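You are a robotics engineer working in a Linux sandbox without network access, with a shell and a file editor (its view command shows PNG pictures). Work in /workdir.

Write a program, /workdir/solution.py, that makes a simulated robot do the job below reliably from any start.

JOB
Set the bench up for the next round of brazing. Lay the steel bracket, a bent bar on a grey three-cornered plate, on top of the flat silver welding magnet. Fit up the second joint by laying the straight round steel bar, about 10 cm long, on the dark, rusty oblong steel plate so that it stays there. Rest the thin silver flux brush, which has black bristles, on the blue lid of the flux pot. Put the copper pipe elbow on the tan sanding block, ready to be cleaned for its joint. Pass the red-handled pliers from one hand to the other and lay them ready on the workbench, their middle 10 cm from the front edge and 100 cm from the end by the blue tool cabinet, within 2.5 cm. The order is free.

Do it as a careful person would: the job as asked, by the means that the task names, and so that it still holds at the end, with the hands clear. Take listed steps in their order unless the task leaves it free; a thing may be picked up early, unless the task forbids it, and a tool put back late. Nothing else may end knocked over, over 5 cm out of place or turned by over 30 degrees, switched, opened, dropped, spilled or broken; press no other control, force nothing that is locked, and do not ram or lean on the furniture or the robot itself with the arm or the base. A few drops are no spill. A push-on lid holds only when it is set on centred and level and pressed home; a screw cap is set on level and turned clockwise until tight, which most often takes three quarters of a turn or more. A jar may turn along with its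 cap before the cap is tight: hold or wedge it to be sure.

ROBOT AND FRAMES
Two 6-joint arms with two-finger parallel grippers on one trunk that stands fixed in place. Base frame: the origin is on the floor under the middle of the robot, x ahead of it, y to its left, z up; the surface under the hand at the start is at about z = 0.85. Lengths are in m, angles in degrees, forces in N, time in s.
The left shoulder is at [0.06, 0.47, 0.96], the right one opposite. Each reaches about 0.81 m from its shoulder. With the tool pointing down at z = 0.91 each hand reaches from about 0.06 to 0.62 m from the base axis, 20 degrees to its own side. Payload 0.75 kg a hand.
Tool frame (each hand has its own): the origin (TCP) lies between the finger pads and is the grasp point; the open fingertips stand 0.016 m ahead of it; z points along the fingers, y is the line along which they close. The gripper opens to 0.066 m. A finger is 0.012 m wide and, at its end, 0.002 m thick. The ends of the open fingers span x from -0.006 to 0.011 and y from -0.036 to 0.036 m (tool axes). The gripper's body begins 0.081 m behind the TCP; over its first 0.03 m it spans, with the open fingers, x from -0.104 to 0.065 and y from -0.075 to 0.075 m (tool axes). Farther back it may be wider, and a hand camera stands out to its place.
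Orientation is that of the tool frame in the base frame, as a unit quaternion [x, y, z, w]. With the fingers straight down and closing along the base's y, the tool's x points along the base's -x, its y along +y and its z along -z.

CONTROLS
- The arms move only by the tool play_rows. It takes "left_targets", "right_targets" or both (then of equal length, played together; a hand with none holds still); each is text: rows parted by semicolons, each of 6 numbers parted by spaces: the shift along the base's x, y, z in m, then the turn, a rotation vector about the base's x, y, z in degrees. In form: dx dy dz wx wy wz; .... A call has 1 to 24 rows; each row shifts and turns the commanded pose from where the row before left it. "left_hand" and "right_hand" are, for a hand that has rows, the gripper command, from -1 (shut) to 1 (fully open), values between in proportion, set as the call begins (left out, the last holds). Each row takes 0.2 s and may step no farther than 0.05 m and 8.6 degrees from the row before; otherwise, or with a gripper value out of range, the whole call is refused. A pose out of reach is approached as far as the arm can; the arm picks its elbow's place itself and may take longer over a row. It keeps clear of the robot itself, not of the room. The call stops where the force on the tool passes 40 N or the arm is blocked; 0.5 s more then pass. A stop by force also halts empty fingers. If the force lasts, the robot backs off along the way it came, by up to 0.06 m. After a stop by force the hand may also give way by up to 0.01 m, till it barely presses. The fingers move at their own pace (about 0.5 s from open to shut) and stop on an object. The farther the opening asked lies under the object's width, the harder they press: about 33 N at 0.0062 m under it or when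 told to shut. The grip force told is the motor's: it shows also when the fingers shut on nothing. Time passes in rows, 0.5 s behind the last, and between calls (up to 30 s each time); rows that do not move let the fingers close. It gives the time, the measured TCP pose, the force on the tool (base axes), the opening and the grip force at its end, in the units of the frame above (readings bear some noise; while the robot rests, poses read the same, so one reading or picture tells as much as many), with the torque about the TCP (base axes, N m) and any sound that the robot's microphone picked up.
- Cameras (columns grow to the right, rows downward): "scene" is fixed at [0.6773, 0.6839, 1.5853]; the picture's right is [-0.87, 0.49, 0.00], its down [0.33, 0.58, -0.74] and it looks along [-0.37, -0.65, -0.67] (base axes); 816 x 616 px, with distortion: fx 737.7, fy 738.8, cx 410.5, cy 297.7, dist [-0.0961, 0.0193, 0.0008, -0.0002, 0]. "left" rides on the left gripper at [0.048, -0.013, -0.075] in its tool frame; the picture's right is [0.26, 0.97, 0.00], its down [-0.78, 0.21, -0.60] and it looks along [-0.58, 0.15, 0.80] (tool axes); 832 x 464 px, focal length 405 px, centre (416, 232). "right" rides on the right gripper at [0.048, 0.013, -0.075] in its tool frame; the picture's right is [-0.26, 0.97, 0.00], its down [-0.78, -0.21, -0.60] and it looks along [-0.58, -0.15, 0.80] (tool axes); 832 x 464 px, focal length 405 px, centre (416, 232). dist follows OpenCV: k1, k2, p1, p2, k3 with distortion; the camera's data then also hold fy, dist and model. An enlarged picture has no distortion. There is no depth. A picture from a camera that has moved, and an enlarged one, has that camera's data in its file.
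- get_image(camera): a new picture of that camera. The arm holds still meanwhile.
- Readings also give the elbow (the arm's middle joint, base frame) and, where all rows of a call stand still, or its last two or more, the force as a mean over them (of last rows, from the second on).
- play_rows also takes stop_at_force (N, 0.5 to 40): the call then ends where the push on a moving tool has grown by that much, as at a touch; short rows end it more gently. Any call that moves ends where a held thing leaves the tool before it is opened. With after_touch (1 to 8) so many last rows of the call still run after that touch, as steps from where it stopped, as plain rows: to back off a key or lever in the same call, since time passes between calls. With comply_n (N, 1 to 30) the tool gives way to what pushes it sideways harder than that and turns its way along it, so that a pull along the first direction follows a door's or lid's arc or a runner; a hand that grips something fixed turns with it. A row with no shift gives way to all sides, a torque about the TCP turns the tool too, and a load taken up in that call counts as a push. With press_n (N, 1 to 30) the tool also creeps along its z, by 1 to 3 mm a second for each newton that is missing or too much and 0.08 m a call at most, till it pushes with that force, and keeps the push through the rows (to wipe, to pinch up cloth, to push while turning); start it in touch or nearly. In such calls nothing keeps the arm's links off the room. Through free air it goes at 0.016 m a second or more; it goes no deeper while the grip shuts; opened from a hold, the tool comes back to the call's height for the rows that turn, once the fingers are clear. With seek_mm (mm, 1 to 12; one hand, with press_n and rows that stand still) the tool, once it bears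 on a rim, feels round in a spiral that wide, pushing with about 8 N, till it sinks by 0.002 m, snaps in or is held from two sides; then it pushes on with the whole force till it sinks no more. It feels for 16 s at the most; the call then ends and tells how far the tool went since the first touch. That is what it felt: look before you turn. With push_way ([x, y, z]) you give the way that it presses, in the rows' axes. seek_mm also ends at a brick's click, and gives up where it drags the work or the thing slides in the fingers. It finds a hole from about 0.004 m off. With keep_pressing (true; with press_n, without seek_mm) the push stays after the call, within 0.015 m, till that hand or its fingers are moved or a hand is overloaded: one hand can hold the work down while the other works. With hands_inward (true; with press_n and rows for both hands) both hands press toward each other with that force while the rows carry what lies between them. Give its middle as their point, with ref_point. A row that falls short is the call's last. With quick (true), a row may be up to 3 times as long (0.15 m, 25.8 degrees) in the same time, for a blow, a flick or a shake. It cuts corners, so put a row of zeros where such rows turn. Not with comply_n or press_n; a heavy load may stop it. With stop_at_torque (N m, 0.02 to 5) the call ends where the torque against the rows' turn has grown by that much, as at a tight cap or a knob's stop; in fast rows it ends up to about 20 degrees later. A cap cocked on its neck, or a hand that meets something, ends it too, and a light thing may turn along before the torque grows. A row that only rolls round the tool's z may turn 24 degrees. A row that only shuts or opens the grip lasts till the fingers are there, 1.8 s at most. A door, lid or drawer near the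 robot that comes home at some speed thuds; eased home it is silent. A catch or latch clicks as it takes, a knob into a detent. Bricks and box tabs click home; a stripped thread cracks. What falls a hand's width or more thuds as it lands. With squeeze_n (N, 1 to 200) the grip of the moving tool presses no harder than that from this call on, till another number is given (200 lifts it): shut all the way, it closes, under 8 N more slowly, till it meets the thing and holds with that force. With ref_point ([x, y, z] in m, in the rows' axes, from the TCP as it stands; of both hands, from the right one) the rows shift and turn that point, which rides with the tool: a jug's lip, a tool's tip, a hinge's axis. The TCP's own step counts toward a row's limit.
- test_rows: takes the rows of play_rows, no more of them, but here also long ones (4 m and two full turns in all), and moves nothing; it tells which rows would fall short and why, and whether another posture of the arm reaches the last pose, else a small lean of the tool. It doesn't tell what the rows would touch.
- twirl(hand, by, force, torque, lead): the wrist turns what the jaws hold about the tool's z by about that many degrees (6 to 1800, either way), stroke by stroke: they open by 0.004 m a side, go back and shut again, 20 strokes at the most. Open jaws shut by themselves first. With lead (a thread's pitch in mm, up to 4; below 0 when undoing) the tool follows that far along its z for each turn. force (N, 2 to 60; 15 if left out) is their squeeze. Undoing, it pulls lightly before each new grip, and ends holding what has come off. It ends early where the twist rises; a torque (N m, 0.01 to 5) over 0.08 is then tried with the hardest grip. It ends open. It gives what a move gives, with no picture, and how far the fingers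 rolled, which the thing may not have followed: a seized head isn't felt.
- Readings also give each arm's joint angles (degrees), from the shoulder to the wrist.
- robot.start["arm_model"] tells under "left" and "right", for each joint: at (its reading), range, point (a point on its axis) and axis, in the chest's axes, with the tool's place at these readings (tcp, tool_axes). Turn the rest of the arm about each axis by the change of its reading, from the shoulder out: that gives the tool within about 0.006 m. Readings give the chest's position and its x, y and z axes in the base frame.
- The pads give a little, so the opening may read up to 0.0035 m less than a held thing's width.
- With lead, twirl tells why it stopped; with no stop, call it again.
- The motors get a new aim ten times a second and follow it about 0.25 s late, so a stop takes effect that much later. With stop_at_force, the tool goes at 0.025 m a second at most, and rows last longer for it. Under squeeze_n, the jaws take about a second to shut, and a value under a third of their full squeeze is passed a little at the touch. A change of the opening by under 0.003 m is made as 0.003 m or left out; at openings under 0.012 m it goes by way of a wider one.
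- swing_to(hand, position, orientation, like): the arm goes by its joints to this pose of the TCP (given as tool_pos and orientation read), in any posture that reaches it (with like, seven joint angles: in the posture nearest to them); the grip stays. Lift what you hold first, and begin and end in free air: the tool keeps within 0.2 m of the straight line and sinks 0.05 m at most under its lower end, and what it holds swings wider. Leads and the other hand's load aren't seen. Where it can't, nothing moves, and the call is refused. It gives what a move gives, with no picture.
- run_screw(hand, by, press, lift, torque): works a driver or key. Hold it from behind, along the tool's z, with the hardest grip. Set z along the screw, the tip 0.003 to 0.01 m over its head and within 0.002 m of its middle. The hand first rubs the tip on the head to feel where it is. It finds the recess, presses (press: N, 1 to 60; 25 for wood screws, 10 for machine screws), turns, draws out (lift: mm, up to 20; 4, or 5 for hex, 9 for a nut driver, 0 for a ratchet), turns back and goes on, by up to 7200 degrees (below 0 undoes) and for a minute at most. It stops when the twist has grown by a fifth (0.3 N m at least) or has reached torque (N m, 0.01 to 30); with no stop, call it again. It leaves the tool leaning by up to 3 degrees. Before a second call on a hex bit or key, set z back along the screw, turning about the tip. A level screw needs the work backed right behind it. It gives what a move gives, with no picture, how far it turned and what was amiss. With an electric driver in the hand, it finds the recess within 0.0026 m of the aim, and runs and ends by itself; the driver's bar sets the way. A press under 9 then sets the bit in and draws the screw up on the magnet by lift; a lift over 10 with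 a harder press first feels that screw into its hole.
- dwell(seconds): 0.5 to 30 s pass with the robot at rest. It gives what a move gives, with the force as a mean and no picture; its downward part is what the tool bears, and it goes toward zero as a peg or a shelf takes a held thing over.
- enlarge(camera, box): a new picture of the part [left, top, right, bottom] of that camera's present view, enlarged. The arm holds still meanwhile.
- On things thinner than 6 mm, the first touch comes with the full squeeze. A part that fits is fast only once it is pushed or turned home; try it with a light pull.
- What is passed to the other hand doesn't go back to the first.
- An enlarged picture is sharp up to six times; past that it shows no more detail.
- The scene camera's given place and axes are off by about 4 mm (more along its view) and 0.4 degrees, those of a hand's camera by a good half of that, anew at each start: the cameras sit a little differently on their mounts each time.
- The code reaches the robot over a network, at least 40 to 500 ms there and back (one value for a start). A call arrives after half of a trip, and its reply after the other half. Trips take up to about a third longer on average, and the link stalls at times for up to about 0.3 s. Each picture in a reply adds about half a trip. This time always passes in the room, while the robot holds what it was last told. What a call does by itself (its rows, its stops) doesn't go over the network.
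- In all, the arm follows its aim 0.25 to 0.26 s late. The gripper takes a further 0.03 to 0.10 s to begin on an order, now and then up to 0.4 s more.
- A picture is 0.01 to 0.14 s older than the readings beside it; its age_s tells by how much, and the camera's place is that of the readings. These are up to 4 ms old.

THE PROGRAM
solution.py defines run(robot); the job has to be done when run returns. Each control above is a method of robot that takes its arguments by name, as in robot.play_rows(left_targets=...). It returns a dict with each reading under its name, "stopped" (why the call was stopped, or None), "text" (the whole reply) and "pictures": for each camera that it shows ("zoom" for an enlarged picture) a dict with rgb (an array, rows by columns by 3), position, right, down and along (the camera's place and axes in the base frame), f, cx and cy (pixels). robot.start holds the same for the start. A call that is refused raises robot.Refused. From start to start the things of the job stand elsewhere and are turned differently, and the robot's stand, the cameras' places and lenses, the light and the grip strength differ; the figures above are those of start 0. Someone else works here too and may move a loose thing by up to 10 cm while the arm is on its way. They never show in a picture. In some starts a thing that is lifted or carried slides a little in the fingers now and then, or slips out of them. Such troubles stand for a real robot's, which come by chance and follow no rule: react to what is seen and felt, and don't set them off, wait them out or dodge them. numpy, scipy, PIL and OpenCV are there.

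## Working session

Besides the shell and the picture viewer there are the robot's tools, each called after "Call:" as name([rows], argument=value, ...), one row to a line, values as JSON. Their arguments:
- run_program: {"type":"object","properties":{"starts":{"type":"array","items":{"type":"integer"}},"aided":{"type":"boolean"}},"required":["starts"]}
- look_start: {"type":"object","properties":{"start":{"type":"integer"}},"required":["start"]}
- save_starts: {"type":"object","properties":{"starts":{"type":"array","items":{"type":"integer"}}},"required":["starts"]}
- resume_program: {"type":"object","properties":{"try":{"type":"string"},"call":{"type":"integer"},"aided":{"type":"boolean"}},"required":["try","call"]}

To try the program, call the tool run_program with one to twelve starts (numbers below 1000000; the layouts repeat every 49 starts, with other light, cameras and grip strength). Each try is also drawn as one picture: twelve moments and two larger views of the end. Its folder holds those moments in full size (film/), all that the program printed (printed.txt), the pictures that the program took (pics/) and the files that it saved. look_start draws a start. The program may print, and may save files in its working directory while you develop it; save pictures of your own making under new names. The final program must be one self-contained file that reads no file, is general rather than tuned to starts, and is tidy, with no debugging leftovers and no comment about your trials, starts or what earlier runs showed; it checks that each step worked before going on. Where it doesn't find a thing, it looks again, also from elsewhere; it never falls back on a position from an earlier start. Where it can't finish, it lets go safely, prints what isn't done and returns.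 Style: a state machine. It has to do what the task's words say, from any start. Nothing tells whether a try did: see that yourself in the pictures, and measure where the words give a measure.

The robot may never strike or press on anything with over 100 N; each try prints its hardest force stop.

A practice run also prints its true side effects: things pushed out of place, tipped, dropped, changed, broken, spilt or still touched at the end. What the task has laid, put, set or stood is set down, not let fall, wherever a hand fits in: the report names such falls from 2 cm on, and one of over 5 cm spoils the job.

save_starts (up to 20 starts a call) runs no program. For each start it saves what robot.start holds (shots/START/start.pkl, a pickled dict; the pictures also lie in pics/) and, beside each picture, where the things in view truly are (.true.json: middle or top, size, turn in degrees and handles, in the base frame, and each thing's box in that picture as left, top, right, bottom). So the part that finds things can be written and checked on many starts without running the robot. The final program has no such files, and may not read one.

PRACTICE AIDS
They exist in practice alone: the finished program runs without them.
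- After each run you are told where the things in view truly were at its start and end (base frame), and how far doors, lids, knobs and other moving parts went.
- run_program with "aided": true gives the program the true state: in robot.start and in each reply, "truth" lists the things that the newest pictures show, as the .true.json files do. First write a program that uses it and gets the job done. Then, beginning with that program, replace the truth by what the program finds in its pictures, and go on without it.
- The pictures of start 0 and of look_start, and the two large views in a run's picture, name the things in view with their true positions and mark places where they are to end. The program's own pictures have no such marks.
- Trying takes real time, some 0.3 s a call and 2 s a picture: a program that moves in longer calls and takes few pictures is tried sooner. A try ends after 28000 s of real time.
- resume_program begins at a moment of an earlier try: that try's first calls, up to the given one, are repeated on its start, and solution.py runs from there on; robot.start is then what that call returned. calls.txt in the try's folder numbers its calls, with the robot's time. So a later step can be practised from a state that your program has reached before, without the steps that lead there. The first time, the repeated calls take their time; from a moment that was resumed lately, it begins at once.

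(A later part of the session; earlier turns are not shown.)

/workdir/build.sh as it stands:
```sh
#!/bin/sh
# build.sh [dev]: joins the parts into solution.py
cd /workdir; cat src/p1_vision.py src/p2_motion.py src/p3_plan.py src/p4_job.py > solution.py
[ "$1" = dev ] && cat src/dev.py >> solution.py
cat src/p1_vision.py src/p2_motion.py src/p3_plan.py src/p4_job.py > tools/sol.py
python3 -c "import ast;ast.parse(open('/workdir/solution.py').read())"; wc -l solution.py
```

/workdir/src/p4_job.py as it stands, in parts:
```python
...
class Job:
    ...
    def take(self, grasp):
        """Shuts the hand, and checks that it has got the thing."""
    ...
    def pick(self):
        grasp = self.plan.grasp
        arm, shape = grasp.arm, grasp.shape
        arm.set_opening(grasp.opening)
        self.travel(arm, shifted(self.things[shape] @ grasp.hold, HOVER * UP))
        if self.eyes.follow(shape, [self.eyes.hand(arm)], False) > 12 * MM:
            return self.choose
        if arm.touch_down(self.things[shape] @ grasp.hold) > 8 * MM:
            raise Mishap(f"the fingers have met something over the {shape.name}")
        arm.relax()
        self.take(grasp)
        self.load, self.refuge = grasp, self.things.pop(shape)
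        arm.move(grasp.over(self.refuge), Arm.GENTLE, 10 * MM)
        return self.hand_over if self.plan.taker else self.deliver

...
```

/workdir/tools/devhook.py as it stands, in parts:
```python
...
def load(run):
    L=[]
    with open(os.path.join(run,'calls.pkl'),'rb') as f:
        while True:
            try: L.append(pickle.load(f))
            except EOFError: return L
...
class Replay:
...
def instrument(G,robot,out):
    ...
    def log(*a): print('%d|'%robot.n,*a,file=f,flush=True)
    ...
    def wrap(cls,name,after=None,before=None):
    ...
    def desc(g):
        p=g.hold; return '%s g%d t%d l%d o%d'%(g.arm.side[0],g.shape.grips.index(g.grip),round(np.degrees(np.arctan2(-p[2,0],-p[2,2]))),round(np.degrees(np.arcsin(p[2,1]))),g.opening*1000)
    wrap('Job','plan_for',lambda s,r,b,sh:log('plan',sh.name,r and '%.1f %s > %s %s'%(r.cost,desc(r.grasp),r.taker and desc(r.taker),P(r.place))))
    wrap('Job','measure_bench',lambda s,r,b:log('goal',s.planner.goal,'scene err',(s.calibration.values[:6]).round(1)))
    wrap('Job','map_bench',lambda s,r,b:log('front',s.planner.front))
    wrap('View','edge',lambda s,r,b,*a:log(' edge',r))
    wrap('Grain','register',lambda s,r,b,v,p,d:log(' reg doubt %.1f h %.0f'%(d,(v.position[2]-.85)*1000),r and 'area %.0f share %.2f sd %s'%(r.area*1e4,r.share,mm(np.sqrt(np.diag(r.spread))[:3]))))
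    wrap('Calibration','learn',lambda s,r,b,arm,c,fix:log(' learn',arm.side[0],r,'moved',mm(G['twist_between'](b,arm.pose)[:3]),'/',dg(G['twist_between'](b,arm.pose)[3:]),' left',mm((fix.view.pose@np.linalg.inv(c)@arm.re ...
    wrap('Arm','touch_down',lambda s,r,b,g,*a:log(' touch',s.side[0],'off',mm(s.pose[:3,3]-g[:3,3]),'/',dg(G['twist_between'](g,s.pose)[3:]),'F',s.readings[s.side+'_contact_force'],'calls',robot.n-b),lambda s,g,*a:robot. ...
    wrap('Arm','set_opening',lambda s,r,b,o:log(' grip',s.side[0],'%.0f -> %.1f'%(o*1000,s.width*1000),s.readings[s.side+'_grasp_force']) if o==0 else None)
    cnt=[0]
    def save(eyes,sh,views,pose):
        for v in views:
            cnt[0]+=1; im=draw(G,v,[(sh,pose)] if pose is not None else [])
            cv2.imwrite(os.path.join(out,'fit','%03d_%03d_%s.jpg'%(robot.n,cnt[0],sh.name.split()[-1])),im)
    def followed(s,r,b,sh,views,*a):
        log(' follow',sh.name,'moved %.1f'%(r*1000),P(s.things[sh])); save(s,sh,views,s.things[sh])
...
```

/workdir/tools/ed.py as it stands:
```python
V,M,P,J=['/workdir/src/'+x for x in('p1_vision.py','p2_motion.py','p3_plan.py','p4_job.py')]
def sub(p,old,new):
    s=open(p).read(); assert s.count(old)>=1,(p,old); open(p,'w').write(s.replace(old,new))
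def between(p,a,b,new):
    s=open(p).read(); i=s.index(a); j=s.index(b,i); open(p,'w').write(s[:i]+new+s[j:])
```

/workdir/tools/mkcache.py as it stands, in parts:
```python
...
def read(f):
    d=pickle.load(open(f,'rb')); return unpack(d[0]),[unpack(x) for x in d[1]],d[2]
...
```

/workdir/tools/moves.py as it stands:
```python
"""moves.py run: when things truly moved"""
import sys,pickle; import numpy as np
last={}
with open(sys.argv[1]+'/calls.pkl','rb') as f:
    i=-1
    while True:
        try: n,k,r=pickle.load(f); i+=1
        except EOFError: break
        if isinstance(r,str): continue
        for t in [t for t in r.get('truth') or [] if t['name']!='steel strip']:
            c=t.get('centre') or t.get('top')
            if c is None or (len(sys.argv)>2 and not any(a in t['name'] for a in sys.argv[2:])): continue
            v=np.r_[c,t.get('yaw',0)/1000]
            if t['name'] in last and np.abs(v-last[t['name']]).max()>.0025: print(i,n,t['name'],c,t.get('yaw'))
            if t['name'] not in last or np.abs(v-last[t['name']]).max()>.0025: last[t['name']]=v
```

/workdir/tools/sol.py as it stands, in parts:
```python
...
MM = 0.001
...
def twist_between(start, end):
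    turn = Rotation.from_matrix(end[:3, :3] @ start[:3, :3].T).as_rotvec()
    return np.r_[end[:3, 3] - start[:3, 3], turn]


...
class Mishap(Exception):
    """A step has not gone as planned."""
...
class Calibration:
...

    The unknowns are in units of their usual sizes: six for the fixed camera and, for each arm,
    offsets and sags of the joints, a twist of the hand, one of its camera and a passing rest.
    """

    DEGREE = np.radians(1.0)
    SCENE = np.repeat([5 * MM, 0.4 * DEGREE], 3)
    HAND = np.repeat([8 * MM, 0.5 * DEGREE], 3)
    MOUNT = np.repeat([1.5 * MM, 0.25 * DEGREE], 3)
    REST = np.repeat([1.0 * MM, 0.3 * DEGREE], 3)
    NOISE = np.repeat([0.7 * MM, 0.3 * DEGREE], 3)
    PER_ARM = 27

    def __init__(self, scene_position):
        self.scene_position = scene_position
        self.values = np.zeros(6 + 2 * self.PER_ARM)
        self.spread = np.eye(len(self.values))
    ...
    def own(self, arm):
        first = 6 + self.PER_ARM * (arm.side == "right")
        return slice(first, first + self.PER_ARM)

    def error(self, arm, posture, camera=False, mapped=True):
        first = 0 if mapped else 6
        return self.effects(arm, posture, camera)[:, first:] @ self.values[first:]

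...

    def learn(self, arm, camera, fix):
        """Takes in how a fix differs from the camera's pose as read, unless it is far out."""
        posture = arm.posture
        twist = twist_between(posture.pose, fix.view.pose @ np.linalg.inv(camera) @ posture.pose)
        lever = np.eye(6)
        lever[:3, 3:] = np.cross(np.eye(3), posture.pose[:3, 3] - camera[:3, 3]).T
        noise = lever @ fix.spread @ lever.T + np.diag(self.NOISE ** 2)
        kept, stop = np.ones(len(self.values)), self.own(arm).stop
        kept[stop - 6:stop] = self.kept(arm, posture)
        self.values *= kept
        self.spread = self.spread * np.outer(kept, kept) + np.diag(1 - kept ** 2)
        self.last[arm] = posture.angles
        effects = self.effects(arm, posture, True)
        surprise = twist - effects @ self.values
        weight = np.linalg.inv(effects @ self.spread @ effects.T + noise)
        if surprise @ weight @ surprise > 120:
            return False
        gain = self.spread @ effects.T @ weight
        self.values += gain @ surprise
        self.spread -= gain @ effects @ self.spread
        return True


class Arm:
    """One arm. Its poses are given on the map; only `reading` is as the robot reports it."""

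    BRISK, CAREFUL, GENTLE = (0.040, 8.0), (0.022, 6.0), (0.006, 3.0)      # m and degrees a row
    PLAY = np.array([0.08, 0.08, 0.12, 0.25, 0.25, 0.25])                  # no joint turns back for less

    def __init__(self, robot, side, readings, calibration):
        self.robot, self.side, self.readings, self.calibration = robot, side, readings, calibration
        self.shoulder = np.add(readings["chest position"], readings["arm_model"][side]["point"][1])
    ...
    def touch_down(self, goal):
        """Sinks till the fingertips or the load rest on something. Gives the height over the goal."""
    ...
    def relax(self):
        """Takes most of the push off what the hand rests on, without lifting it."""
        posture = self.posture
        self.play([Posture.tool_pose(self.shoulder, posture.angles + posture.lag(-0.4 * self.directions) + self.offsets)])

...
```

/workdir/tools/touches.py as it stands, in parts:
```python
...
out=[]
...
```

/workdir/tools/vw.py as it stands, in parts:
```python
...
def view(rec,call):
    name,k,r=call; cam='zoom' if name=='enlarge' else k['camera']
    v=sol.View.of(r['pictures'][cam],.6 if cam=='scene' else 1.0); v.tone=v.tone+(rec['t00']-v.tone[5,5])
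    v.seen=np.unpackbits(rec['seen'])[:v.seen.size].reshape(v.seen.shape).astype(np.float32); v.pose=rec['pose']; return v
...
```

Call:
run_program(starts=[63,64,65,66,67,68,69,70,71,73], aided=true)

```text
start 63: the program ran to its end; ended at 385 s after 274 calls; force stops 0; side effects: none; picture: runs/023_start63/film.png
truly, at the start (base frame, m): brazed steel bracket middle [0.264, -0.192, 0.855], turned -55.0 degrees; welding magnet top top [0.44, -0.203, 0.871], turned -120.0 degrees; round steel bar middle [0.237, 0.165, 0.853], turned 31.0 degrees; rusty steel plate middle [0.362, 0.158, 0.851], turned -151.0 degrees; flux brush middle [0.257, -0.047, 0.854], turned 10.0 degrees; flux pot lid middle [0.38, -0.043, 0.893], turned -90.0 degrees; copper elbow middle [0.489, 0.158, 0.862], turned 127.0 degrees; sanding block middle [0.492, -0.012, 0.865], turned -109.0 degrees; pliers middle [0.363, -0.469, 0.858], turned 0.0 degrees; workbench top top [0.6, -0.1, 0.85], turned -90.0 degrees; flux pot middle [0.38, -0.043, 0.873], turned -90.0 degrees; welding magnet middle [0.444, -0.206, 0.861], turned -90.0 degrees; steel strip middle [0.617, 0.147, 0.915], turned -96.0 degrees; short bar offcut middle [0.595, 0.022, 0.853], turned -28.0 degrees; steel strip middle [0.615, 0.242, 0.915], turned -85.0 degrees; fire brick middle [0.64, 0.197, 0.882], turned -86.0 degrees
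truly, at the end (base frame, m): brazed steel bracket middle [0.452, -0.207, 0.876], turned 14.0 degrees; welding magnet top top [0.44, -0.203, 0.871], turned -120.0 degrees; round steel bar middle [0.364, 0.159, 0.856], turned 58.0 degrees; rusty steel plate middle [0.362, 0.158, 0.851], turned -151.0 degrees; flux brush middle [0.385, -0.042, 0.903], turned 34.0 degrees; flux pot lid middle [0.38, -0.043, 0.893], turned -90.0 degrees; copper elbow middle [0.495, -0.01, 0.892], turned 41.0 degrees; sanding block middle [0.493, -0.013, 0.865], turned -109.0 degrees; pliers middle [0.299, -0.204, 0.858], turned -49.0 degrees; workbench top top [0.6, -0.1, 0.85], turned -90.0 degrees; welding magnet middle [0.444, -0.206, 0.861], turned -90.0 degrees; flux pot middle [0.38, -0.043, 0.873], turned -90.0 degrees
truly, parts that move: gas knob turns from 0 (shut) to 180 (open) degrees: 0 at the start, 0 to 0 on the way, 0 at the end
approach: the pliers is not where it was
The bench is set up.
goal [ 0.303  -0.2058  0.85  ] calls 274

start 64: the program ran to its end; ended at 460 s after 279 calls; force stops 0; side effects: none; picture: runs/023_start64/film.png
truly, at the start (base frame, m): brazed steel bracket middle [0.373, -0.196, 0.855], turned 140.0 degrees; welding magnet top top [0.536, -0.16, 0.871], turned -120.0 degrees; round steel bar middle [0.384, 0.216, 0.853], turned -71.0 degrees; rusty steel plate middle [0.482, 0.251, 0.851], turned -4.0 degrees; flux brush middle [0.274, -0.04, 0.854], turned -164.0 degrees; flux pot lid middle [0.476, 0.0, 0.893], turned -90.0 degrees; copper elbow middle [0.506, 0.174, 0.862], turned 138.0 degrees; sanding block middle [0.553, 0.027, 0.865], turned 91.0 degrees; pliers middle [0.361, -0.313, 0.858],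 turned 0.0 degrees; workbench top top [0.6, -0.1, 0.85], turned -90.0 degrees; flux pot middle [0.476, 0.0, 0.873], turned -90.0 degrees; welding magnet middle [0.54, -0.163, 0.861], turned -90.0 degrees
truly, at the end (base frame, m): brazed steel bracket middle [0.539, -0.156, 0.876], turned 155.0 degrees; welding magnet top top [0.536, -0.16, 0.871], turned -120.0 degrees; round steel bar middle [0.482, 0.252, 0.856], turned -35.0 degrees; rusty steel plate middle [0.482, 0.251, 0.851], turned -4.0 degrees; flux brush middle [0.471, -0.001, 0.903], turned -110.0 degrees; flux pot lid middle [0.477, 0.001, 0.893], turned -90.0 degrees; copper elbow middle [0.551, 0.021, 0.892], turned 38.0 degrees; sanding block middle [0.554, 0.026, 0.865], turned 91.0 degrees; pliers middle [0.301, -0.21, 0.858], turned -50.0 degrees; workbench top top [0.6, -0.1, 0.85], turned -90.0 degrees
pick: the bracket is not where it was
The bench is set up.
goal [ 0.299  -0.2039  0.85  ] calls 279

start 65: the program ran to its end; ended at 438 s after 295 calls; force stops 0; side effects: none; picture: runs/023_start65/film.png
truly, at the start (base frame, m): brazed steel bracket middle [0.298, -0.311, 0.855], turned -83.0 degrees; welding magnet top top [0.44, -0.258, 0.871], turned -120.0 degrees; round steel bar middle [0.278, 0.131, 0.853], turned -110.0 degrees; rusty steel plate middle [0.399, 0.021, 0.851], turned 126.0 degrees; flux brush middle [0.287, -0.032, 0.854], turned -94.0 degrees; flux pot lid middle [0.38, -0.098, 0.893], turned -90.0 degrees; copper elbow middle [0.48, 0.147, 0.862], turned 170.0 degrees; sanding block middle [0.509, -0.034, 0.865], turned -98.0 degrees; pliers middle [0.442, -0.417, 0.858], turned 0.0 degrees; workbench top top [0.6, -0.15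, 0.85], turned -90.0 degrees; welding magnet middle [0.444, -0.261, 0.861], turned -90.0 degrees; flux pot middle [0.38, -0.098, 0.873], turned -90.0 degrees; steel strip middle [0.617, 0.092, 0.915], turned -96.0 degrees; short bar offcut middle [0.595, -0.033, 0.853], turned -28.0 degrees; steel strip middle [0.615, 0.187, 0.915], turned -85.0 degrees; gas cylinder middle [0.67, -0.55, 0.988], turned 18.0 degrees
truly, at the end (base frame, m): brazed steel bracket middle [0.448, -0.26, 0.876], turned 14.0 degrees; welding magnet top top [0.44, -0.258, 0.871], turned -120.0 degrees; round steel bar middle [0.404, 0.017, 0.856], turned -94.0 degrees; rusty steel plate middle [0.399, 0.021, 0.851], turned 126.0 degrees; flux brush middle [0.381, -0.102, 0.903], turned -73.0 degrees; flux pot lid middle [0.381, -0.097, 0.893], turned -90.0 degrees; copper elbow middle [0.514, -0.026, 0.892], turned -169.0 degrees; sanding block middle [0.509, -0.033, 0.865], turned -98.0 degrees; pliers middle [0.298, -0.252, 0.858], turned -60.0 degrees; workbench top top [0.6, -0.15, 0.85], turned -90.0 degrees; flux pot middle [0.381, -0.097, 0.873], turned -90.0 degrees; welding magnet middle [0.444, -0.261, 0.861], turned -90.0 degrees
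truly, parts that move: gas knob turns from 0 (shut) to 180 (open) degrees: 0 at the start, 0 to 0 on the way, 0 at the end
The bench is set up.
goal [ 0.295  -0.2349  0.85  ] calls 295

start 66: the program ran to its end; ended at 623 s after 358 calls; force stops 0; side effects: none; picture: runs/023_start66/film.png
truly, at the start (base frame, m): brazed steel bracket middle [0.356, -0.134, 0.855], turned -157.0 degrees; welding magnet top top [0.579, -0.06, 0.871], turned -120.0 degrees; round steel bar middle [0.474, 0.323, 0.853], turned 55.0 degrees; rusty steel plate middle [0.573, 0.345, 0.851], turned -137.0 degrees; flux brush middle [0.313, 0.05, 0.854], turned -98.0 degrees; flux pot lid middle [0.519, 0.1, 0.893], turned -90.0 degrees; copper elbow middle [0.609, 0.208, 0.862], turned 143.0 degrees; sanding block middle [0.649, 0.1, 0.865], turned 0.0 degrees; pliers middle [0.513, -0.349, 0.858], turned 0.0 degrees; workbench top top [0.6, 0.0, 0.85], turned -90.0 degrees; welding magnet middle [0.583, -0.063, 0.861], turned -90.0 degrees; flux pot middle [0.519, 0.1, 0.873], turned -90.0 degrees; gas knob middle [0.658, -0.363, 1.18], turned to 0.0 degrees (shut 0.0, open 180.0); gas cylinder middle [0.67, -0.4, 0.988], turned 18.0 degrees
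truly, at the end (base frame, m): brazed steel bracket middle [0.567, -0.059, 0.876], turned -125.0 degrees; welding magnet top top [0.579, -0.06, 0.871], turned -120.0 degrees; round steel bar middle [0.574, 0.346, 0.856], turned 73.0 degrees; rusty steel plate middle [0.574, 0.345, 0.851], turned -137.0 degrees; flux brush middle [0.522, 0.097, 0.903], turned -81.0 degrees; flux pot lid middle [0.52, 0.099, 0.893], turned -90.0 degrees; copper elbow middle [0.655, 0.099, 0.892], turned -50.0 degrees; sanding block middle [0.65, 0.099, 0.865], turned 0.0 degrees; pliers middle [0.305, -0.094, 0.858], turned 162.0 degrees; workbench top top [0.6, 0.0, 0.85], turned -90.0 degrees
truly, parts that move: gas knob turns from 0 (shut) to 180 (open) degrees: 0 at the start, 0 to 0 on the way, 0 at the end; vice jaw slides from 0 (shut) to 80 (open) mm: 0 at the start, 0 to 0 on the way, 0 at the end
pick: the right arm stopped: stopped in row 15 (right hand): the held thing left the tool; the commanded pose is now the measured one
The bench is set up.
goal [ 0.313  -0.0804  0.85  ] calls 358

start 67: the program ran to its end; ended at 558 s after 302 calls; force stops 0; side effects: none; picture: runs/023_start67/film.png
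truly, at the start (base frame, m): brazed steel bracket middle [0.306, -0.15, 0.855], turned -70.0 degrees; welding magnet top top [0.45, -0.11, 0.871], turned -120.0 degrees; round steel bar middle [0.33, 0.328, 0.853], turned 122.0 degrees; rusty steel plate middle [0.406, 0.177, 0.851], turned -41.0 degrees; flux brush middle [0.281, 0.053, 0.854], turned -74.0 degrees; flux pot lid middle [0.39, 0.05, 0.893], turned -90.0 degrees; copper elbow middle [0.537, 0.208, 0.862], turned 174.0 degrees; sanding block middle [0.501, 0.031, 0.865], turned 15.0 degrees; pliers middle [0.517, -0.361, 0.858], turned 0.0 degrees; workbench top top [0.65, -0.05, 0.85], turned -90.0 degrees; welding magnet middle [0.454, -0.113, 0.861], turned -90.0 degrees; flux pot middle [0.39, 0.05, 0.873], turned -90.0 degrees; steel strip middle [0.627, 0.24, 0.915], turned -96.0 degrees; short bar offcut middle [0.605, 0.115, 0.853], turned -28.0 degrees; steel strip middle [0.625, 0.335, 0.915], turned -85.0 degrees; fire brick middle [0.65, 0.29, 0.882], turned -86.0 degrees
truly, at the end (base frame, m): brazed steel bracket middle [0.453, -0.117, 0.876], turned -66.0 degrees; welding magnet top top [0.45, -0.11, 0.871], turned -120.0 degrees; round steel bar middle [0.406, 0.176, 0.856], turned 110.0 degrees; rusty steel plate middle [0.406, 0.177, 0.851], turned -41.0 degrees; flux brush middle [0.391, 0.044, 0.903], turned -79.0 degrees; flux pot lid middle [0.391, 0.049, 0.893], turned -90.0 degrees; copper elbow middle [0.507, 0.028, 0.892], turned 102.0 degrees; sanding block middle [0.502, 0.031, 0.865], turned 15.0 degrees; pliers middle [0.348, -0.149, 0.858], turned -60.0 degrees; workbench top top [0.65, -0.05, 0.85], turned -90.0 degrees; flux pot middle [0.391, 0.049, 0.873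], turned -90.0 degrees; welding magnet middle [0.454, -0.113, 0.861], turned -90.0 degrees
truly, parts that move: gas knob turns from 0 (shut) to 180 (open) degrees: 0 at the start, 0 to 0 on the way, 0 at the end; igniter button slides from 0 (shut) to 6 (open) mm: -0 at the start, -0 to -0 on the way, -0 at the end
The bench is set up.
goal [ 0.349  -0.1444  0.85  ] calls 302

start 68: the program ran to its end; ended at 432 s after 283 calls; force stops 0; side effects: none; picture: runs/023_start68/film.png
truly, at the start (base frame, m): brazed steel bracket middle [0.321, -0.087, 0.855], turned -142.0 degrees; welding magnet top top [0.559, -0.06, 0.871], turned -120.0 degrees; round steel bar middle [0.332, 0.41, 0.853], turned 165.0 degrees; rusty steel plate middle [0.363, 0.326, 0.851], turned 1.0 degrees; flux brush middle [0.285, 0.146, 0.854], turned 129.0 degrees; flux pot lid middle [0.499, 0.1, 0.893], turned -90.0 degrees; copper elbow middle [0.626, 0.285, 0.862], turned -134.0 degrees; sanding block middle [0.629, 0.1, 0.865], turned 0.0 degrees; pliers middle [0.494, -0.362, 0.858], turned 0.0 degrees; workbench top top [0.6, 0.0, 0.85], turned -90.0 degrees; flux pot middle [0.499, 0.1, 0.873], turned -90.0 degrees; welding magnet middle [0.563, -0.063, 0.861], turned -90.0 degrees
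truly, at the end (base frame, m): brazed steel bracket middle [0.555, -0.058, 0.876], turned -145.0 degrees; welding magnet top top [0.559, -0.06, 0.871], turned -120.0 degrees; round steel bar middle [0.362, 0.329, 0.856], turned 152.0 degrees; rusty steel plate middle [0.363, 0.326, 0.851], turned 1.0 degrees; flux brush middle [0.492, 0.103, 0.903], turned 135.0 degrees; flux pot lid middle [0.499, 0.099, 0.893], turned -90.0 degrees; copper elbow middle [0.628, 0.103, 0.892], turned -62.0 degrees; sanding block middle [0.629, 0.1, 0.865], turned 0.0 degrees; pliers middle [0.306, -0.102, 0.858], turned 80.0 degrees; workbench top top [0.6, 0.0, 0.85], turned -90.0 degrees
truly, parts that move: gas knob turns from 0 (shut) to 180 (open) degrees: 0 at the start, 0 to 0 on the way, 0 at the end; vice jaw slides from 0 (shut) to 80 (open) mm: 0 at the start, 0 to 0 on the way, 0 at the end
The bench is set up.
goal [ 0.302  -0.1017  0.85  ] calls 283

start 69: the program ran to its end; ended at 682 s after 386 calls; force stops 0; side effects: none; picture: runs/023_start69/film.png
truly, at the start (base frame, m): brazed steel bracket middle [0.255, -0.232, 0.855], turned 166.0 degrees; welding magnet top top [0.44, -0.224, 0.871], turned -120.0 degrees; round steel bar middle [0.26, 0.161, 0.853], turned 128.0 degrees; rusty steel plate middle [0.352, 0.125, 0.851], turned 92.0 degrees; flux brush middle [0.305, -0.071, 0.854], turned -86.0 degrees; flux pot lid middle [0.38, -0.064, 0.893], turned -90.0 degrees; copper elbow middle [0.482, 0.134, 0.862], turned -40.0 degrees; sanding block middle [0.551, -0.102, 0.865], turned -11.0 degrees; pliers middle [0.521, -0.454, 0.858], turned 0.0 degrees; workbench top top [0.6, -0.1, 0.85], turned -90.0 degrees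; flux pot middle [0.38, -0.064, 0.873], turned -90.0 degrees; welding magnet middle [0.444, -0.227, 0.861], turned -90.0 degrees; steel strip middle [0.617, 0.126, 0.915], turned -96.0 degrees; short bar offcut middle [0.595, 0.001, 0.853], turned -28.0 degrees; steel strip middle [0.615, 0.221, 0.915], turned -85.0 degrees; fire brick middle [0.64, 0.176, 0.882], turned -86.0 degrees
truly, at the end (base frame, m): brazed steel bracket middle [0.439, -0.212, 0.876], turned 135.0 degrees; welding magnet top top [0.44, -0.224, 0.871], turned -120.0 degrees; round steel bar middle [0.35, 0.125, 0.856], turned 122.0 degrees; rusty steel plate middle [0.352, 0.125, 0.851], turned 92.0 degrees; flux brush middle [0.38, -0.068, 0.903], turned -85.0 degrees; flux pot lid middle [0.381, -0.067, 0.893], turned -90.0 degrees; copper elbow middle [0.552, -0.101, 0.892], turned 138.0 degrees; sanding block middle [0.551, -0.102, 0.865], turned -11.0 degrees; pliers middle [0.294, -0.206, 0.858], turned -51.0 degrees; workbench top top [0.6, -0.1, 0.85], turned -90.0 degrees; welding magnet middle [0.444, -0.227, 0.861], turned -90.0 degrees; flux pot middle [0.381, -0.067, 0.873], turned -90.0 degrees
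truly, parts that move: gas knob turns from 0 (shut) to 180 (open) degrees: 0 at the start, 0 to 0 on the way, 0 at the end; vice jaw slides from 0 (shut) to 80 (open) mm: 0 at the start, 0 to 0 on the way, 0 at the end
pick: the fingers have met something over the copper elbow
pick: the fingers have met something over the copper elbow
pick: the fingers have met something over the copper elbow
pick: the right arm stopped: stopped in row 9 (right hand): the held thing left the tool; the commanded pose is now the measured one
The bench is set up.
goal [ 0.301  -0.2018  0.85  ] calls 386

start 70: the program ran to its end; ended at 414 s after 241 calls; force stops 0; side effects: none; picture: runs/023_start70/film.png
truly, at the start (base frame, m): brazed steel bracket middle [0.287, -0.161, 0.855], turned -78.0 degrees; welding magnet top top [0.538, -0.06, 0.871], turned -120.0 degrees; round steel bar middle [0.395, 0.213, 0.853], turned -21.0 degrees; rusty steel plate middle [0.458, 0.325, 0.851], turned -42.0 degrees; flux brush middle [0.255, 0.029, 0.854], turned -157.0 degrees; flux pot lid middle [0.478, 0.1, 0.893], turned -90.0 degrees; copper elbow middle [0.618, 0.315, 0.862], turned -48.0 degrees; sanding block middle [0.608, 0.1, 0.865], turned 0.0 degrees; pliers middle [0.59, -0.223, 0.858], turned 0.0 degrees; workbench top top [0.6, 0.0, 0.85], turned -90.0 degrees; flux pot middle [0.478, 0.1, 0.873], turned -90.0 degrees; welding magnet middle [0.542, -0.063, 0.861], turned -90.0 degrees; short bar offcut middle [0.693, 0.165, 0.853], turned -28.0 degrees; steel strip middle [0.715, 0.29, 0.915], turned -96.0 degrees
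truly, at the end (base frame, m): brazed steel bracket middle [0.52, -0.065, 0.876], turned -105.0 degrees; welding magnet top top [0.538, -0.06, 0.871], turned -120.0 degrees; round steel bar middle [0.46, 0.324, 0.856], turned -12.0 degrees; rusty steel plate middle [0.458, 0.325, 0.851], turned -42.0 degrees; flux brush middle [0.478, 0.101, 0.903], turned 139.0 degrees; flux pot lid middle [0.479, 0.099, 0.893], turned -90.0 degrees; copper elbow middle [0.606, 0.1, 0.892], turned -52.0 degrees; sanding block middle [0.609, 0.099, 0.865], turned 0.0 degrees; pliers middle [0.3, -0.096, 0.858], turned 152.0 degrees; workbench top top [0.6, 0.0, 0.85], turned -90.0 degrees; flux pot middle [0.479, 0.099, 0.873], turned -90.0 degrees
truly, parts that move: gas knob turns from 0 (shut) to 180 (open) degrees: 0 at the start, 0 to 0 on the way, 0 at the end; igniter button slides from 0 (shut) to 6 (open) mm: -0 at the start, -0 to -0 on the way, -0 at the end
The bench is set up.
goal [ 0.3    -0.0914  0.85  ] calls 241

start 71: the program ran to its end; ended at 534 s after 287 calls; force stops 0; side effects: none; picture: runs/023_start71/film.png
truly, at the start (base frame, m): brazed steel bracket middle [0.352, -0.152, 0.855], turned -117.0 degrees; welding magnet top top [0.589, -0.06, 0.871], turned -120.0 degrees; round steel bar middle [0.408, 0.228, 0.853], turned -95.0 degrees; rusty steel plate middle [0.529, 0.377, 0.851], turned -57.0 degrees; flux brush middle [0.293, 0.088, 0.854], turned -143.0 degrees; flux pot lid middle [0.529, 0.1, 0.893], turned -90.0 degrees; copper elbow middle [0.483, 0.194, 0.862], turned 8.0 degrees; sanding block middle [0.659, 0.1, 0.865], turned 0.0 degrees; pliers middle [0.632, -0.25, 0.858], turned 0.0 degrees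; workbench top top [0.6, 0.0, 0.85], turned -90.0 degrees; flux pot middle [0.529, 0.1, 0.873], turned -90.0 degrees; welding magnet middle [0.593, -0.063, 0.861], turned -90.0 degrees; gas knob middle [0.658, -0.363, 1.18], turned to 0.0 degrees (shut 0.0, open 180.0)
truly, at the end (base frame, m): brazed steel bracket middle [0.577, -0.062, 0.876], turned -125.0 degrees; welding magnet top top [0.589, -0.06, 0.871], turned -120.0 degrees; round steel bar middle [0.532, 0.384, 0.856], turned -97.0 degrees; rusty steel plate middle [0.529, 0.377, 0.851], turned -57.0 degrees; flux brush middle [0.527, 0.108, 0.903], turned 142.0 degrees; flux pot lid middle [0.531, 0.098, 0.893], turned -90.0 degrees; copper elbow middle [0.665, 0.101, 0.893], turned -39.0 degrees; sanding block middle [0.659, 0.1, 0.865], turned 0.0 degrees; pliers middle [0.303, -0.102, 0.858], turned 80.0 degrees; workbench top top [0.6, 0.0, 0.85], turned -90.0 degrees
truly, parts that move: gas knob turns from 0 (shut) to 180 (open) degrees: 0 at the start, 0 to 0 on the way, 0 at the end
The bench is set up.
goal [ 0.305  -0.1065  0.85  ] calls 287

start 73: the program ran to its end; ended at 382 s after 239 calls; force stops 0; side effects: none; picture: runs/023_start73/film.png
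truly, at the start (base frame, m): brazed steel bracket middle [0.353, -0.088, 0.855], turned -178.0 degrees; welding magnet top top [0.51, -0.06, 0.871], turned -120.0 degrees; round steel bar middle [0.313, 0.332, 0.853], turned -127.0 degrees; rusty steel plate middle [0.41, 0.23, 0.851], turned -103.0 degrees; flux brush middle [0.302, 0.062, 0.854], turned -106.0 degrees; flux pot lid middle [0.45, 0.1, 0.893], turned -90.0 degrees; copper elbow middle [0.548, 0.326, 0.862], turned -86.0 degrees; sanding block middle [0.58, 0.1, 0.865], turned 0.0 degrees; pliers middle [0.574, -0.318, 0.858], turned 0.0 degrees; workbench top top [0.6, 0.0, 0.85], turned -90.0 degrees; welding magnet middle [0.514, -0.063, 0.861], turned -90.0 degrees; flux pot middle [0.45, 0.1, 0.873], turned -90.0 degrees; steel strip middle [0.687, 0.29, 0.915], turned -96.0 degrees; short bar offcut middle [0.665, 0.165, 0.853], turned -28.0 degrees; steel strip middle [0.685, 0.385, 0.915], turned -85.0 degrees; fire brick middle [0.71, 0.34, 0.882], turned -86.0 degrees
truly, at the end (base frame, m): brazed steel bracket middle [0.508, -0.058, 0.876], turned -155.0 degrees; welding magnet top top [0.51, -0.06, 0.871], turned -120.0 degrees; round steel bar middle [0.407, 0.23, 0.856], turned -133.0 degrees; rusty steel plate middle [0.41, 0.23, 0.851], turned -103.0 degrees; flux brush middle [0.447, 0.097, 0.903], turned -106.0 degrees; flux pot lid middle [0.45, 0.099, 0.893], turned -90.0 degrees; copper elbow middle [0.58, 0.102, 0.892], turned -49.0 degrees; sanding block middle [0.581, 0.099, 0.865], turned 0.0 degrees; pliers middle [0.304, -0.101, 0.858], turned 141.0 degrees; workbench top top [0.6, 0.0, 0.85], turned -90.0 degrees; flux pot middle [0.45, 0.099, 0.873], turned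 -90.0 degrees
truly, parts that move: gas knob turns from 0 (shut) to 180 (open) degrees: 0 at the start, 0 to 0 on the way, 0 at the end
The bench is set up.
goal [ 0.303 -0.101  0.85 ] calls 239
```

```bash
cd /workdir && grep -v "reg doubt\|learn\|again\|search\|edge\|==" runs/023_start69/log.txt | sed -n 12,70p | cut -c1-150; python3 tools/moves.py runs/023_start69 elbow | head -20; echo; grep -v "reg doubt\|learn\|again\|search\|edge\|==" runs/023_start66/log.txt | grep -B6 -A8 MISH | cut -c1-150
```

```text
66|  follow round bar moved 2.5 (259.7 158.9 0.0 y128)
69|  follow round bar moved 0.0 (259.7 158.9 0.0 y128)
72|  touch l off 0.9 0.5 7.7 / -0.5 0.2 -0.1 F [-0.2, 0.7, 20.1] calls 3
74|  grip l 0 -> 5.0 33.4
80|  follow steel plate moved 0.8 (350.0 124.9 0.0 y92)
83|  touch l off 0.9 0.3 8.2 / -0.1 -0.1 0.2 F [5.1, -5.6, 15.1] calls 3
92|  follow steel plate moved 0.9 (350.7 124.9 0.0 y93)
92|  follow round bar moved 4.3 (348.0 126.6 3.0 y124)
93| plan copper elbow 13.4 l g0 t12 l0 o44 > None (441.0 50.0 0.0 y45)
108| goal [ 0.301      -0.20177712  0.85      ] scene err [ 0.1  0.   0.  -0.1 -0.2 -0. ]
108| plan copper elbow 13.3 l g0 t12 l0 o44 > None (441.0 50.0 0.0 y45)
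108| plan pliers 12.5 r g0 t12 l0 o66 > None (281.0 -250.0 0.0 y90)
108| plan flux brush 2.5 l g1 t24 l0 o26 > None (380.5 -65.0 49.0 y-84)
112|  follow flux brush moved 1.2 (304.3 -71.7 0.0 y-85)
115|  follow flux brush moved 1.3 (304.8 -71.9 0.0 y-85)
118|  touch l off -0.2 -0.1 7.8 / 0.1 -0.4 -0.2 F [5.4, -5.5, 15.4] calls 3
120|  grip l 0 -> 5.8 32.8
125|  follow flux pot moved 0.5 (380.1 -62.6 0.0 y-4)
129|  touch l off -0.7 -4.5 8.8 / -1.0 -0.5 -0.3 F [9.6, -12.8, 18.0] calls 4
137|  follow flux pot moved 3.7 (381.1 -66.2 0.0 y-4)
137|  follow flux brush moved 5.4 (378.3 -67.7 49.0 y-85)
138| plan copper elbow 4.3 l g1 t12 l0 o44 > None (281.0 -0.0 0.0 y180)
141|  follow copper elbow moved 2.8 (480.3 134.6 0.0 y-42)
145|  follow copper elbow moved 1.4 (480.8 134.6 0.0 y-40)
149|  touch l off 1.6 0.7 8.3 / 0.4 -0.3 -0.1 F [6.7, -2.9, 17.9] calls 4
149| !! MISHAP the fingers have met something over the copper elbow
154| plan copper elbow 4.2 l g1 t12 l0 o44 > None (281.0 -0.0 0.0 y180)
157|  follow copper elbow moved 0.1 (480.8 134.6 0.0 y-40)
161|  follow copper elbow moved 0.3 (480.8 134.6 0.0 y-41)
166|  touch l off -1.2 -1.6 8.3 / -0.3 -0.0 0.9 F [-2.6, 2.4, 17.5] calls 5
166| !! MISHAP the fingers have met something over the copper elbow
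171| plan copper elbow 4.8 l g1 t0 l0 o44 > None (281.0 -0.0 0.0 y180)
174|  follow copper elbow moved 1.0 (480.3 134.6 0.0 y-41)
177|  follow copper elbow moved 0.8 (480.3 134.1 0.0 y-42)
181|  touch l off 1.7 0.9 8.1 / -0.3 -0.5 -0.3 F [12.2, -8.3, 16.8] calls 4
181| !! MISHAP the fingers have met something over the copper elbow
186| plan copper elbow 4.8 l g1 t0 l0 o44 > None (281.0 -0.0 0.0 y180)
189|  follow copper elbow moved 0.9 (480.4 134.7 0.0 y-41)
193|  follow copper elbow moved 0.6 (480.6 134.4 0.0 y-42)
196|  touch l off 0.7 1.1 7.9 / 0.3 0.2 -0.3 F [10.1, -6.5, 17.1] calls 3
198|  grip l 0 -> 23.4 33.4
208|  touch l off 1.0 -0.9 7.6 / 0.3 -0.4 -0.6 F [2.9, -5.0, 13.6] calls 3
217|  follow copper elbow moved 4.3 (283.3 -3.2 0.0 y179)
218| plan copper elbow 1.1 r g0 t24 l0 o44 > None (552.4 -99.8 30.0 y139)
221|  follow copper elbow moved 7.1 (281.6 -4.8 0.0 y-173)
225|  follow copper elbow moved 10.6 (284.5 -2.8 0.0 y176)
233|  touch r off -2.6 0.2 -1.7 / 0.2 0.3 -0.1 F [1.1, -2.3, 15.3] calls 8
235|  grip r 0 -> 23.4 33.5
241|  follow sanding block moved 2.9 (550.1 -98.6 0.0 y169)
250|  touch r off 0.2 3.4 -2.0 / 0.5 -0.5 0.1 F [7.6, 4.4, 12.2] calls 9
258|  follow sanding block moved 1.5 (550.7 -99.0 0.0 y169)
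258|  follow copper elbow moved 1.3 (550.9 -99.1 30.0 y139)
259| plan pliers 8.4 r g0 t12 l0 o66 > None (281.0 -250.0 0.0 y90)
262|  follow pliers moved 1.1 (521.4 -442.7 0.0 y0)
265|  follow pliers moved 1.0 (521.4 -442.1 0.0 y1)
272|  touch r off 0.8 1.7 -2.4 / -0.0 0.1 0.5 F [0.8, -0.4, 13.3] calls 7
274|  grip r 0 -> 50.8 33.4
275| !! MISHAP the right arm stopped: stopped in row 9 (right hand): the held thing left the tool; the commanded pose is now the measured one
276|  grip r 0 -> 0.0 19.9
199 play_rows copper elbow [0.482, 0.131, 0.887] -40.0
200 play_rows copper elbow [0.481, 0.132, 0.948] -40.0
201 play_rows copper elbow [0.297, 0.004, 0.953] -169.0
202 play_rows copper elbow [0.282, -0.001, 0.951] -179.0
203 play_rows copper elbow [0.284, -0.002, 0.891] -179.0
206 play_rows copper elbow [0.283, -0.002, 0.875] -179.0
207 play_rows copper elbow [0.283, -0.002, 0.863] -180.0
235 play_rows copper elbow [0.284, -0.003, 0.863] 178.0
236 play_rows copper elbow [0.287, -0.004, 0.9] 176.0
237 play_rows copper elbow [0.288, -0.004, 0.957] 176.0
238 play_rows copper elbow [0.553, -0.104, 0.959] 139.0
239 play_rows copper elbow [0.55, -0.099, 0.929] 138.0
242 play_rows copper elbow [0.55, -0.105, 0.916] 138.0
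243 play_rows copper elbow [0.549, -0.101, 0.906] 138.0
244 play_rows copper elbow [0.549, -0.101, 0.901] 138.0
246 play_rows copper elbow [0.548, -0.102, 0.896] 138.0
252 play_rows copper elbow [0.552, -0.101, 0.892] 138.0

126| plan copper elbow 14.3 l g0 t12 l-10 o44 > None (373.0 250.0 0.0 y90)
126| plan pliers 6.4 r g2 t-24 l0 o66 > l g3 t42 l0 o66 (311.6 -84.1 0.0 y160)
131|  follow pliers moved 3.3 (515.9 -327.5 0.0 y0)
135|  follow pliers moved 1.8 (516.9 -326.3 0.0 y-0)
141|  touch r off 0.9 -2.0 0.2 / 0.3 -0.0 -0.5 F [-2.5, 1.5, 14.0] calls 6
143|  grip r 0 -> 54.8 31.1
144| !! MISHAP the right arm stopped: stopped in row 15 (right hand): the held thing left the tool; the commanded pose is now the measured one
145|  grip r 0 -> 0.0 24.1
160| plan copper elbow 14.1 l g0 t12 l-10 o44 > None (373.0 250.0 0.0 y90)
160| plan pliers 6.3 r g2 t-24 l0 o66 > l g3 t42 l0 o66 (311.6 -84.1 0.0 y160)
163|  follow pliers moved 15.8 (507.9 -325.8 0.0 y4)
163| plan copper elbow 14.1 l g0 t12 l-10 o44 > None (373.0 250.0 0.0 y90)
163| plan pliers 6.8 r g2 t-24 l0 o66 > l g3 t42 l0 o66 (311.6 -84.1 0.0 y160)
166|  follow pliers moved 0.5 (507.9 -325.5 0.0 y3)
170|  follow pliers moved 2.5 (509.1 -323.8 0.0 y3)
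```

```bash
cd /workdir/tools && python3 - <<'E'
from ed import *
between(M,"    def learn(self, arm, camera, fix):","class Arm:",'''    def update(self, arm, camera, rows, measured, noise):
        """Takes in a measure of these rows of the error, unless it is far out. Tells whether it did."""
        posture = arm.posture
        kept, stop = np.ones(len(self.values)), self.own(arm).stop
        kept[stop - 6:stop] = self.kept(arm, posture)
        self.values *= kept
        self.spread = self.spread * np.outer(kept, kept) + np.diag(1 - kept ** 2)
        self.last[arm] = posture.angles
        effects = self.effects(arm, posture, camera)[rows]
        surprise = measured - effects @ self.values
        weight = np.linalg.inv(effects @ self.spread @ effects.T + noise)
        if surprise @ weight @ surprise > 120:
            return False
        gain = self.spread @ effects.T @ weight
        self.values += gain @ surprise
        self.spread -= gain @ effects @ self.spread
        return True

    def learn(self, arm, camera, fix):
        """Takes in how a fix differs from the camera's pose as read."""
        reading = arm.reading
        twist = twist_between(reading, fix.view.pose @ np.linalg.inv(camera) @ reading)
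        lever = np.eye(6)
        lever[:3, 3:] = np.cross(np.eye(3), reading[:3, 3] - camera[:3, 3]).T
        return self.update(arm, True, np.s_[:], twist, lever @ fix.spread @ lever.T + np.diag(self.NOISE ** 2))

    def feel(self, arm, height):
        """Takes in that the fingertips have met a surface this much higher than was expected."""
        self.update(arm, False, np.s_[2:3], self.error(arm, arm.posture)[2] - height, (1.5 * MM) ** 2)


''')
sub(M,"    MOUNT = np.repeat([1.5 * MM, 0.25 * DEGREE], 3)","    MOUNT = np.r_[3 * MM, 1.5 * MM, 3 * MM, [0.25 * DEGREE] * 3]")
sub(J,"""        if arm.touch_down(self.things[shape] @ grasp.hold) > 8 * MM:
            raise Mishap(f"the fingers have met something over the {shape.name}")
        arm.relax()
        self.take(grasp)
""","""        height = arm.touch_down(self.things[shape] @ grasp.hold)
        if height > 12 * MM:
            raise Mishap(f"the fingers have met something over the {shape.name}")
        arm.relax()
        self.take(grasp)
        self.calibration.feel(arm, height)
""")
sub('/workdir/tools/devhook.py',"    wrap('Arm','touch_down'","    wrap('Calibration','feel',lambda s,r,b,arm,h:log(' feel',arm.side[0],'%.1f'%(h*1000),'moved',mm(G['twist_between'](b,arm.pose)[:3])),lambda s,arm,h:arm.pose)\n    wrap('Arm','touch_down'")
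E
cd .. && ./build.sh dev; cd tools; python3 touches.py 019 020 021 022 023; python3 - <<'E'
import pickle,numpy as np,collections,re
T=pickle.load(open('/tmp/touches.pkl','rb'))
D=collections.defaultdict(list)
for t in T:
    if t['st']=='pick' and t['seq'][-1][1]>8:
        l=[x for x in open('/workdir/runs/%s/log.txt'%t['run']) if x.startswith('%d|  touch'%t['n'])][0]
        D[t['run'],l.split()[2]].append(t['z'])
m=np.array([np.mean(v) for v in D.values()]); print(len(m),m.mean().round(1),m.std().round(1),np.sort(m).round(1)[[0,1,2,-3,-2,-1]])
print('within',np.sqrt(np.mean([np.var(v,ddof=1) for v in D.values() if len(v)>1])).round(2))
E
```

```text
1893 solution.py
99 0.7 1.9 [-4.  -2.7 -2.6  3.8  4.1  8. ]
within 0.84
```

```bash
cd /workdir/tools && python3 - <<'E'
from ed import *
sub(M,"np.r_[3 * MM, 1.5 * MM, 3 * MM, [0.25 * DEGREE] * 3]","np.r_[2.5 * MM, 2 * MM, 2.5 * MM, [0.25 * DEGREE] * 3]")
sub(M,"- height, (1.5 * MM) ** 2)","- height, (1.2 * MM) ** 2)")
E
cd .. && ./build.sh dev && awk 'length>120{print FILENAME":"FNR": "length}' src/p*.py; python3 - <<'E'
import re,ast,collections
s=open('/workdir/tools/sol.py').read(); t=ast.parse(s)
names=collections.Counter(re.findall(r'[A-Za-z_]\w*',s))
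for n in ast.walk(t):
    if isinstance(n,(ast.FunctionDef,ast.ClassDef)) and names[n.name]<2 and not n.name.startswith('__'): print('unused def',n.name)
    if isinstance(n,ast.Name) and isinstance(n.ctx,ast.Store) and names[n.id]<2: print('unused name',n.id,n.lineno)
    if isinstance(n,ast.Attribute) and isinstance(n.ctx,ast.Store) and names[n.attr]<2: print('unused attr',n.attr)
for f in ast.walk(t):
    if isinstance(f,ast.FunctionDef):
        loads={n.id for n in ast.walk(f) if isinstance(n,ast.Name) and isinstance(n.ctx,ast.Load)}
        st={n.id for n in ast.walk(f) if isinstance(n,ast.Name) and isinstance(n.ctx,ast.Store)}|{a.arg for a in f.args.args}
        u=st-loads-{'_','self','cls'}
        if u: print(f.name,u)
E
```

```text
1893 solution.py
src/p2_motion.py:384: 122
```

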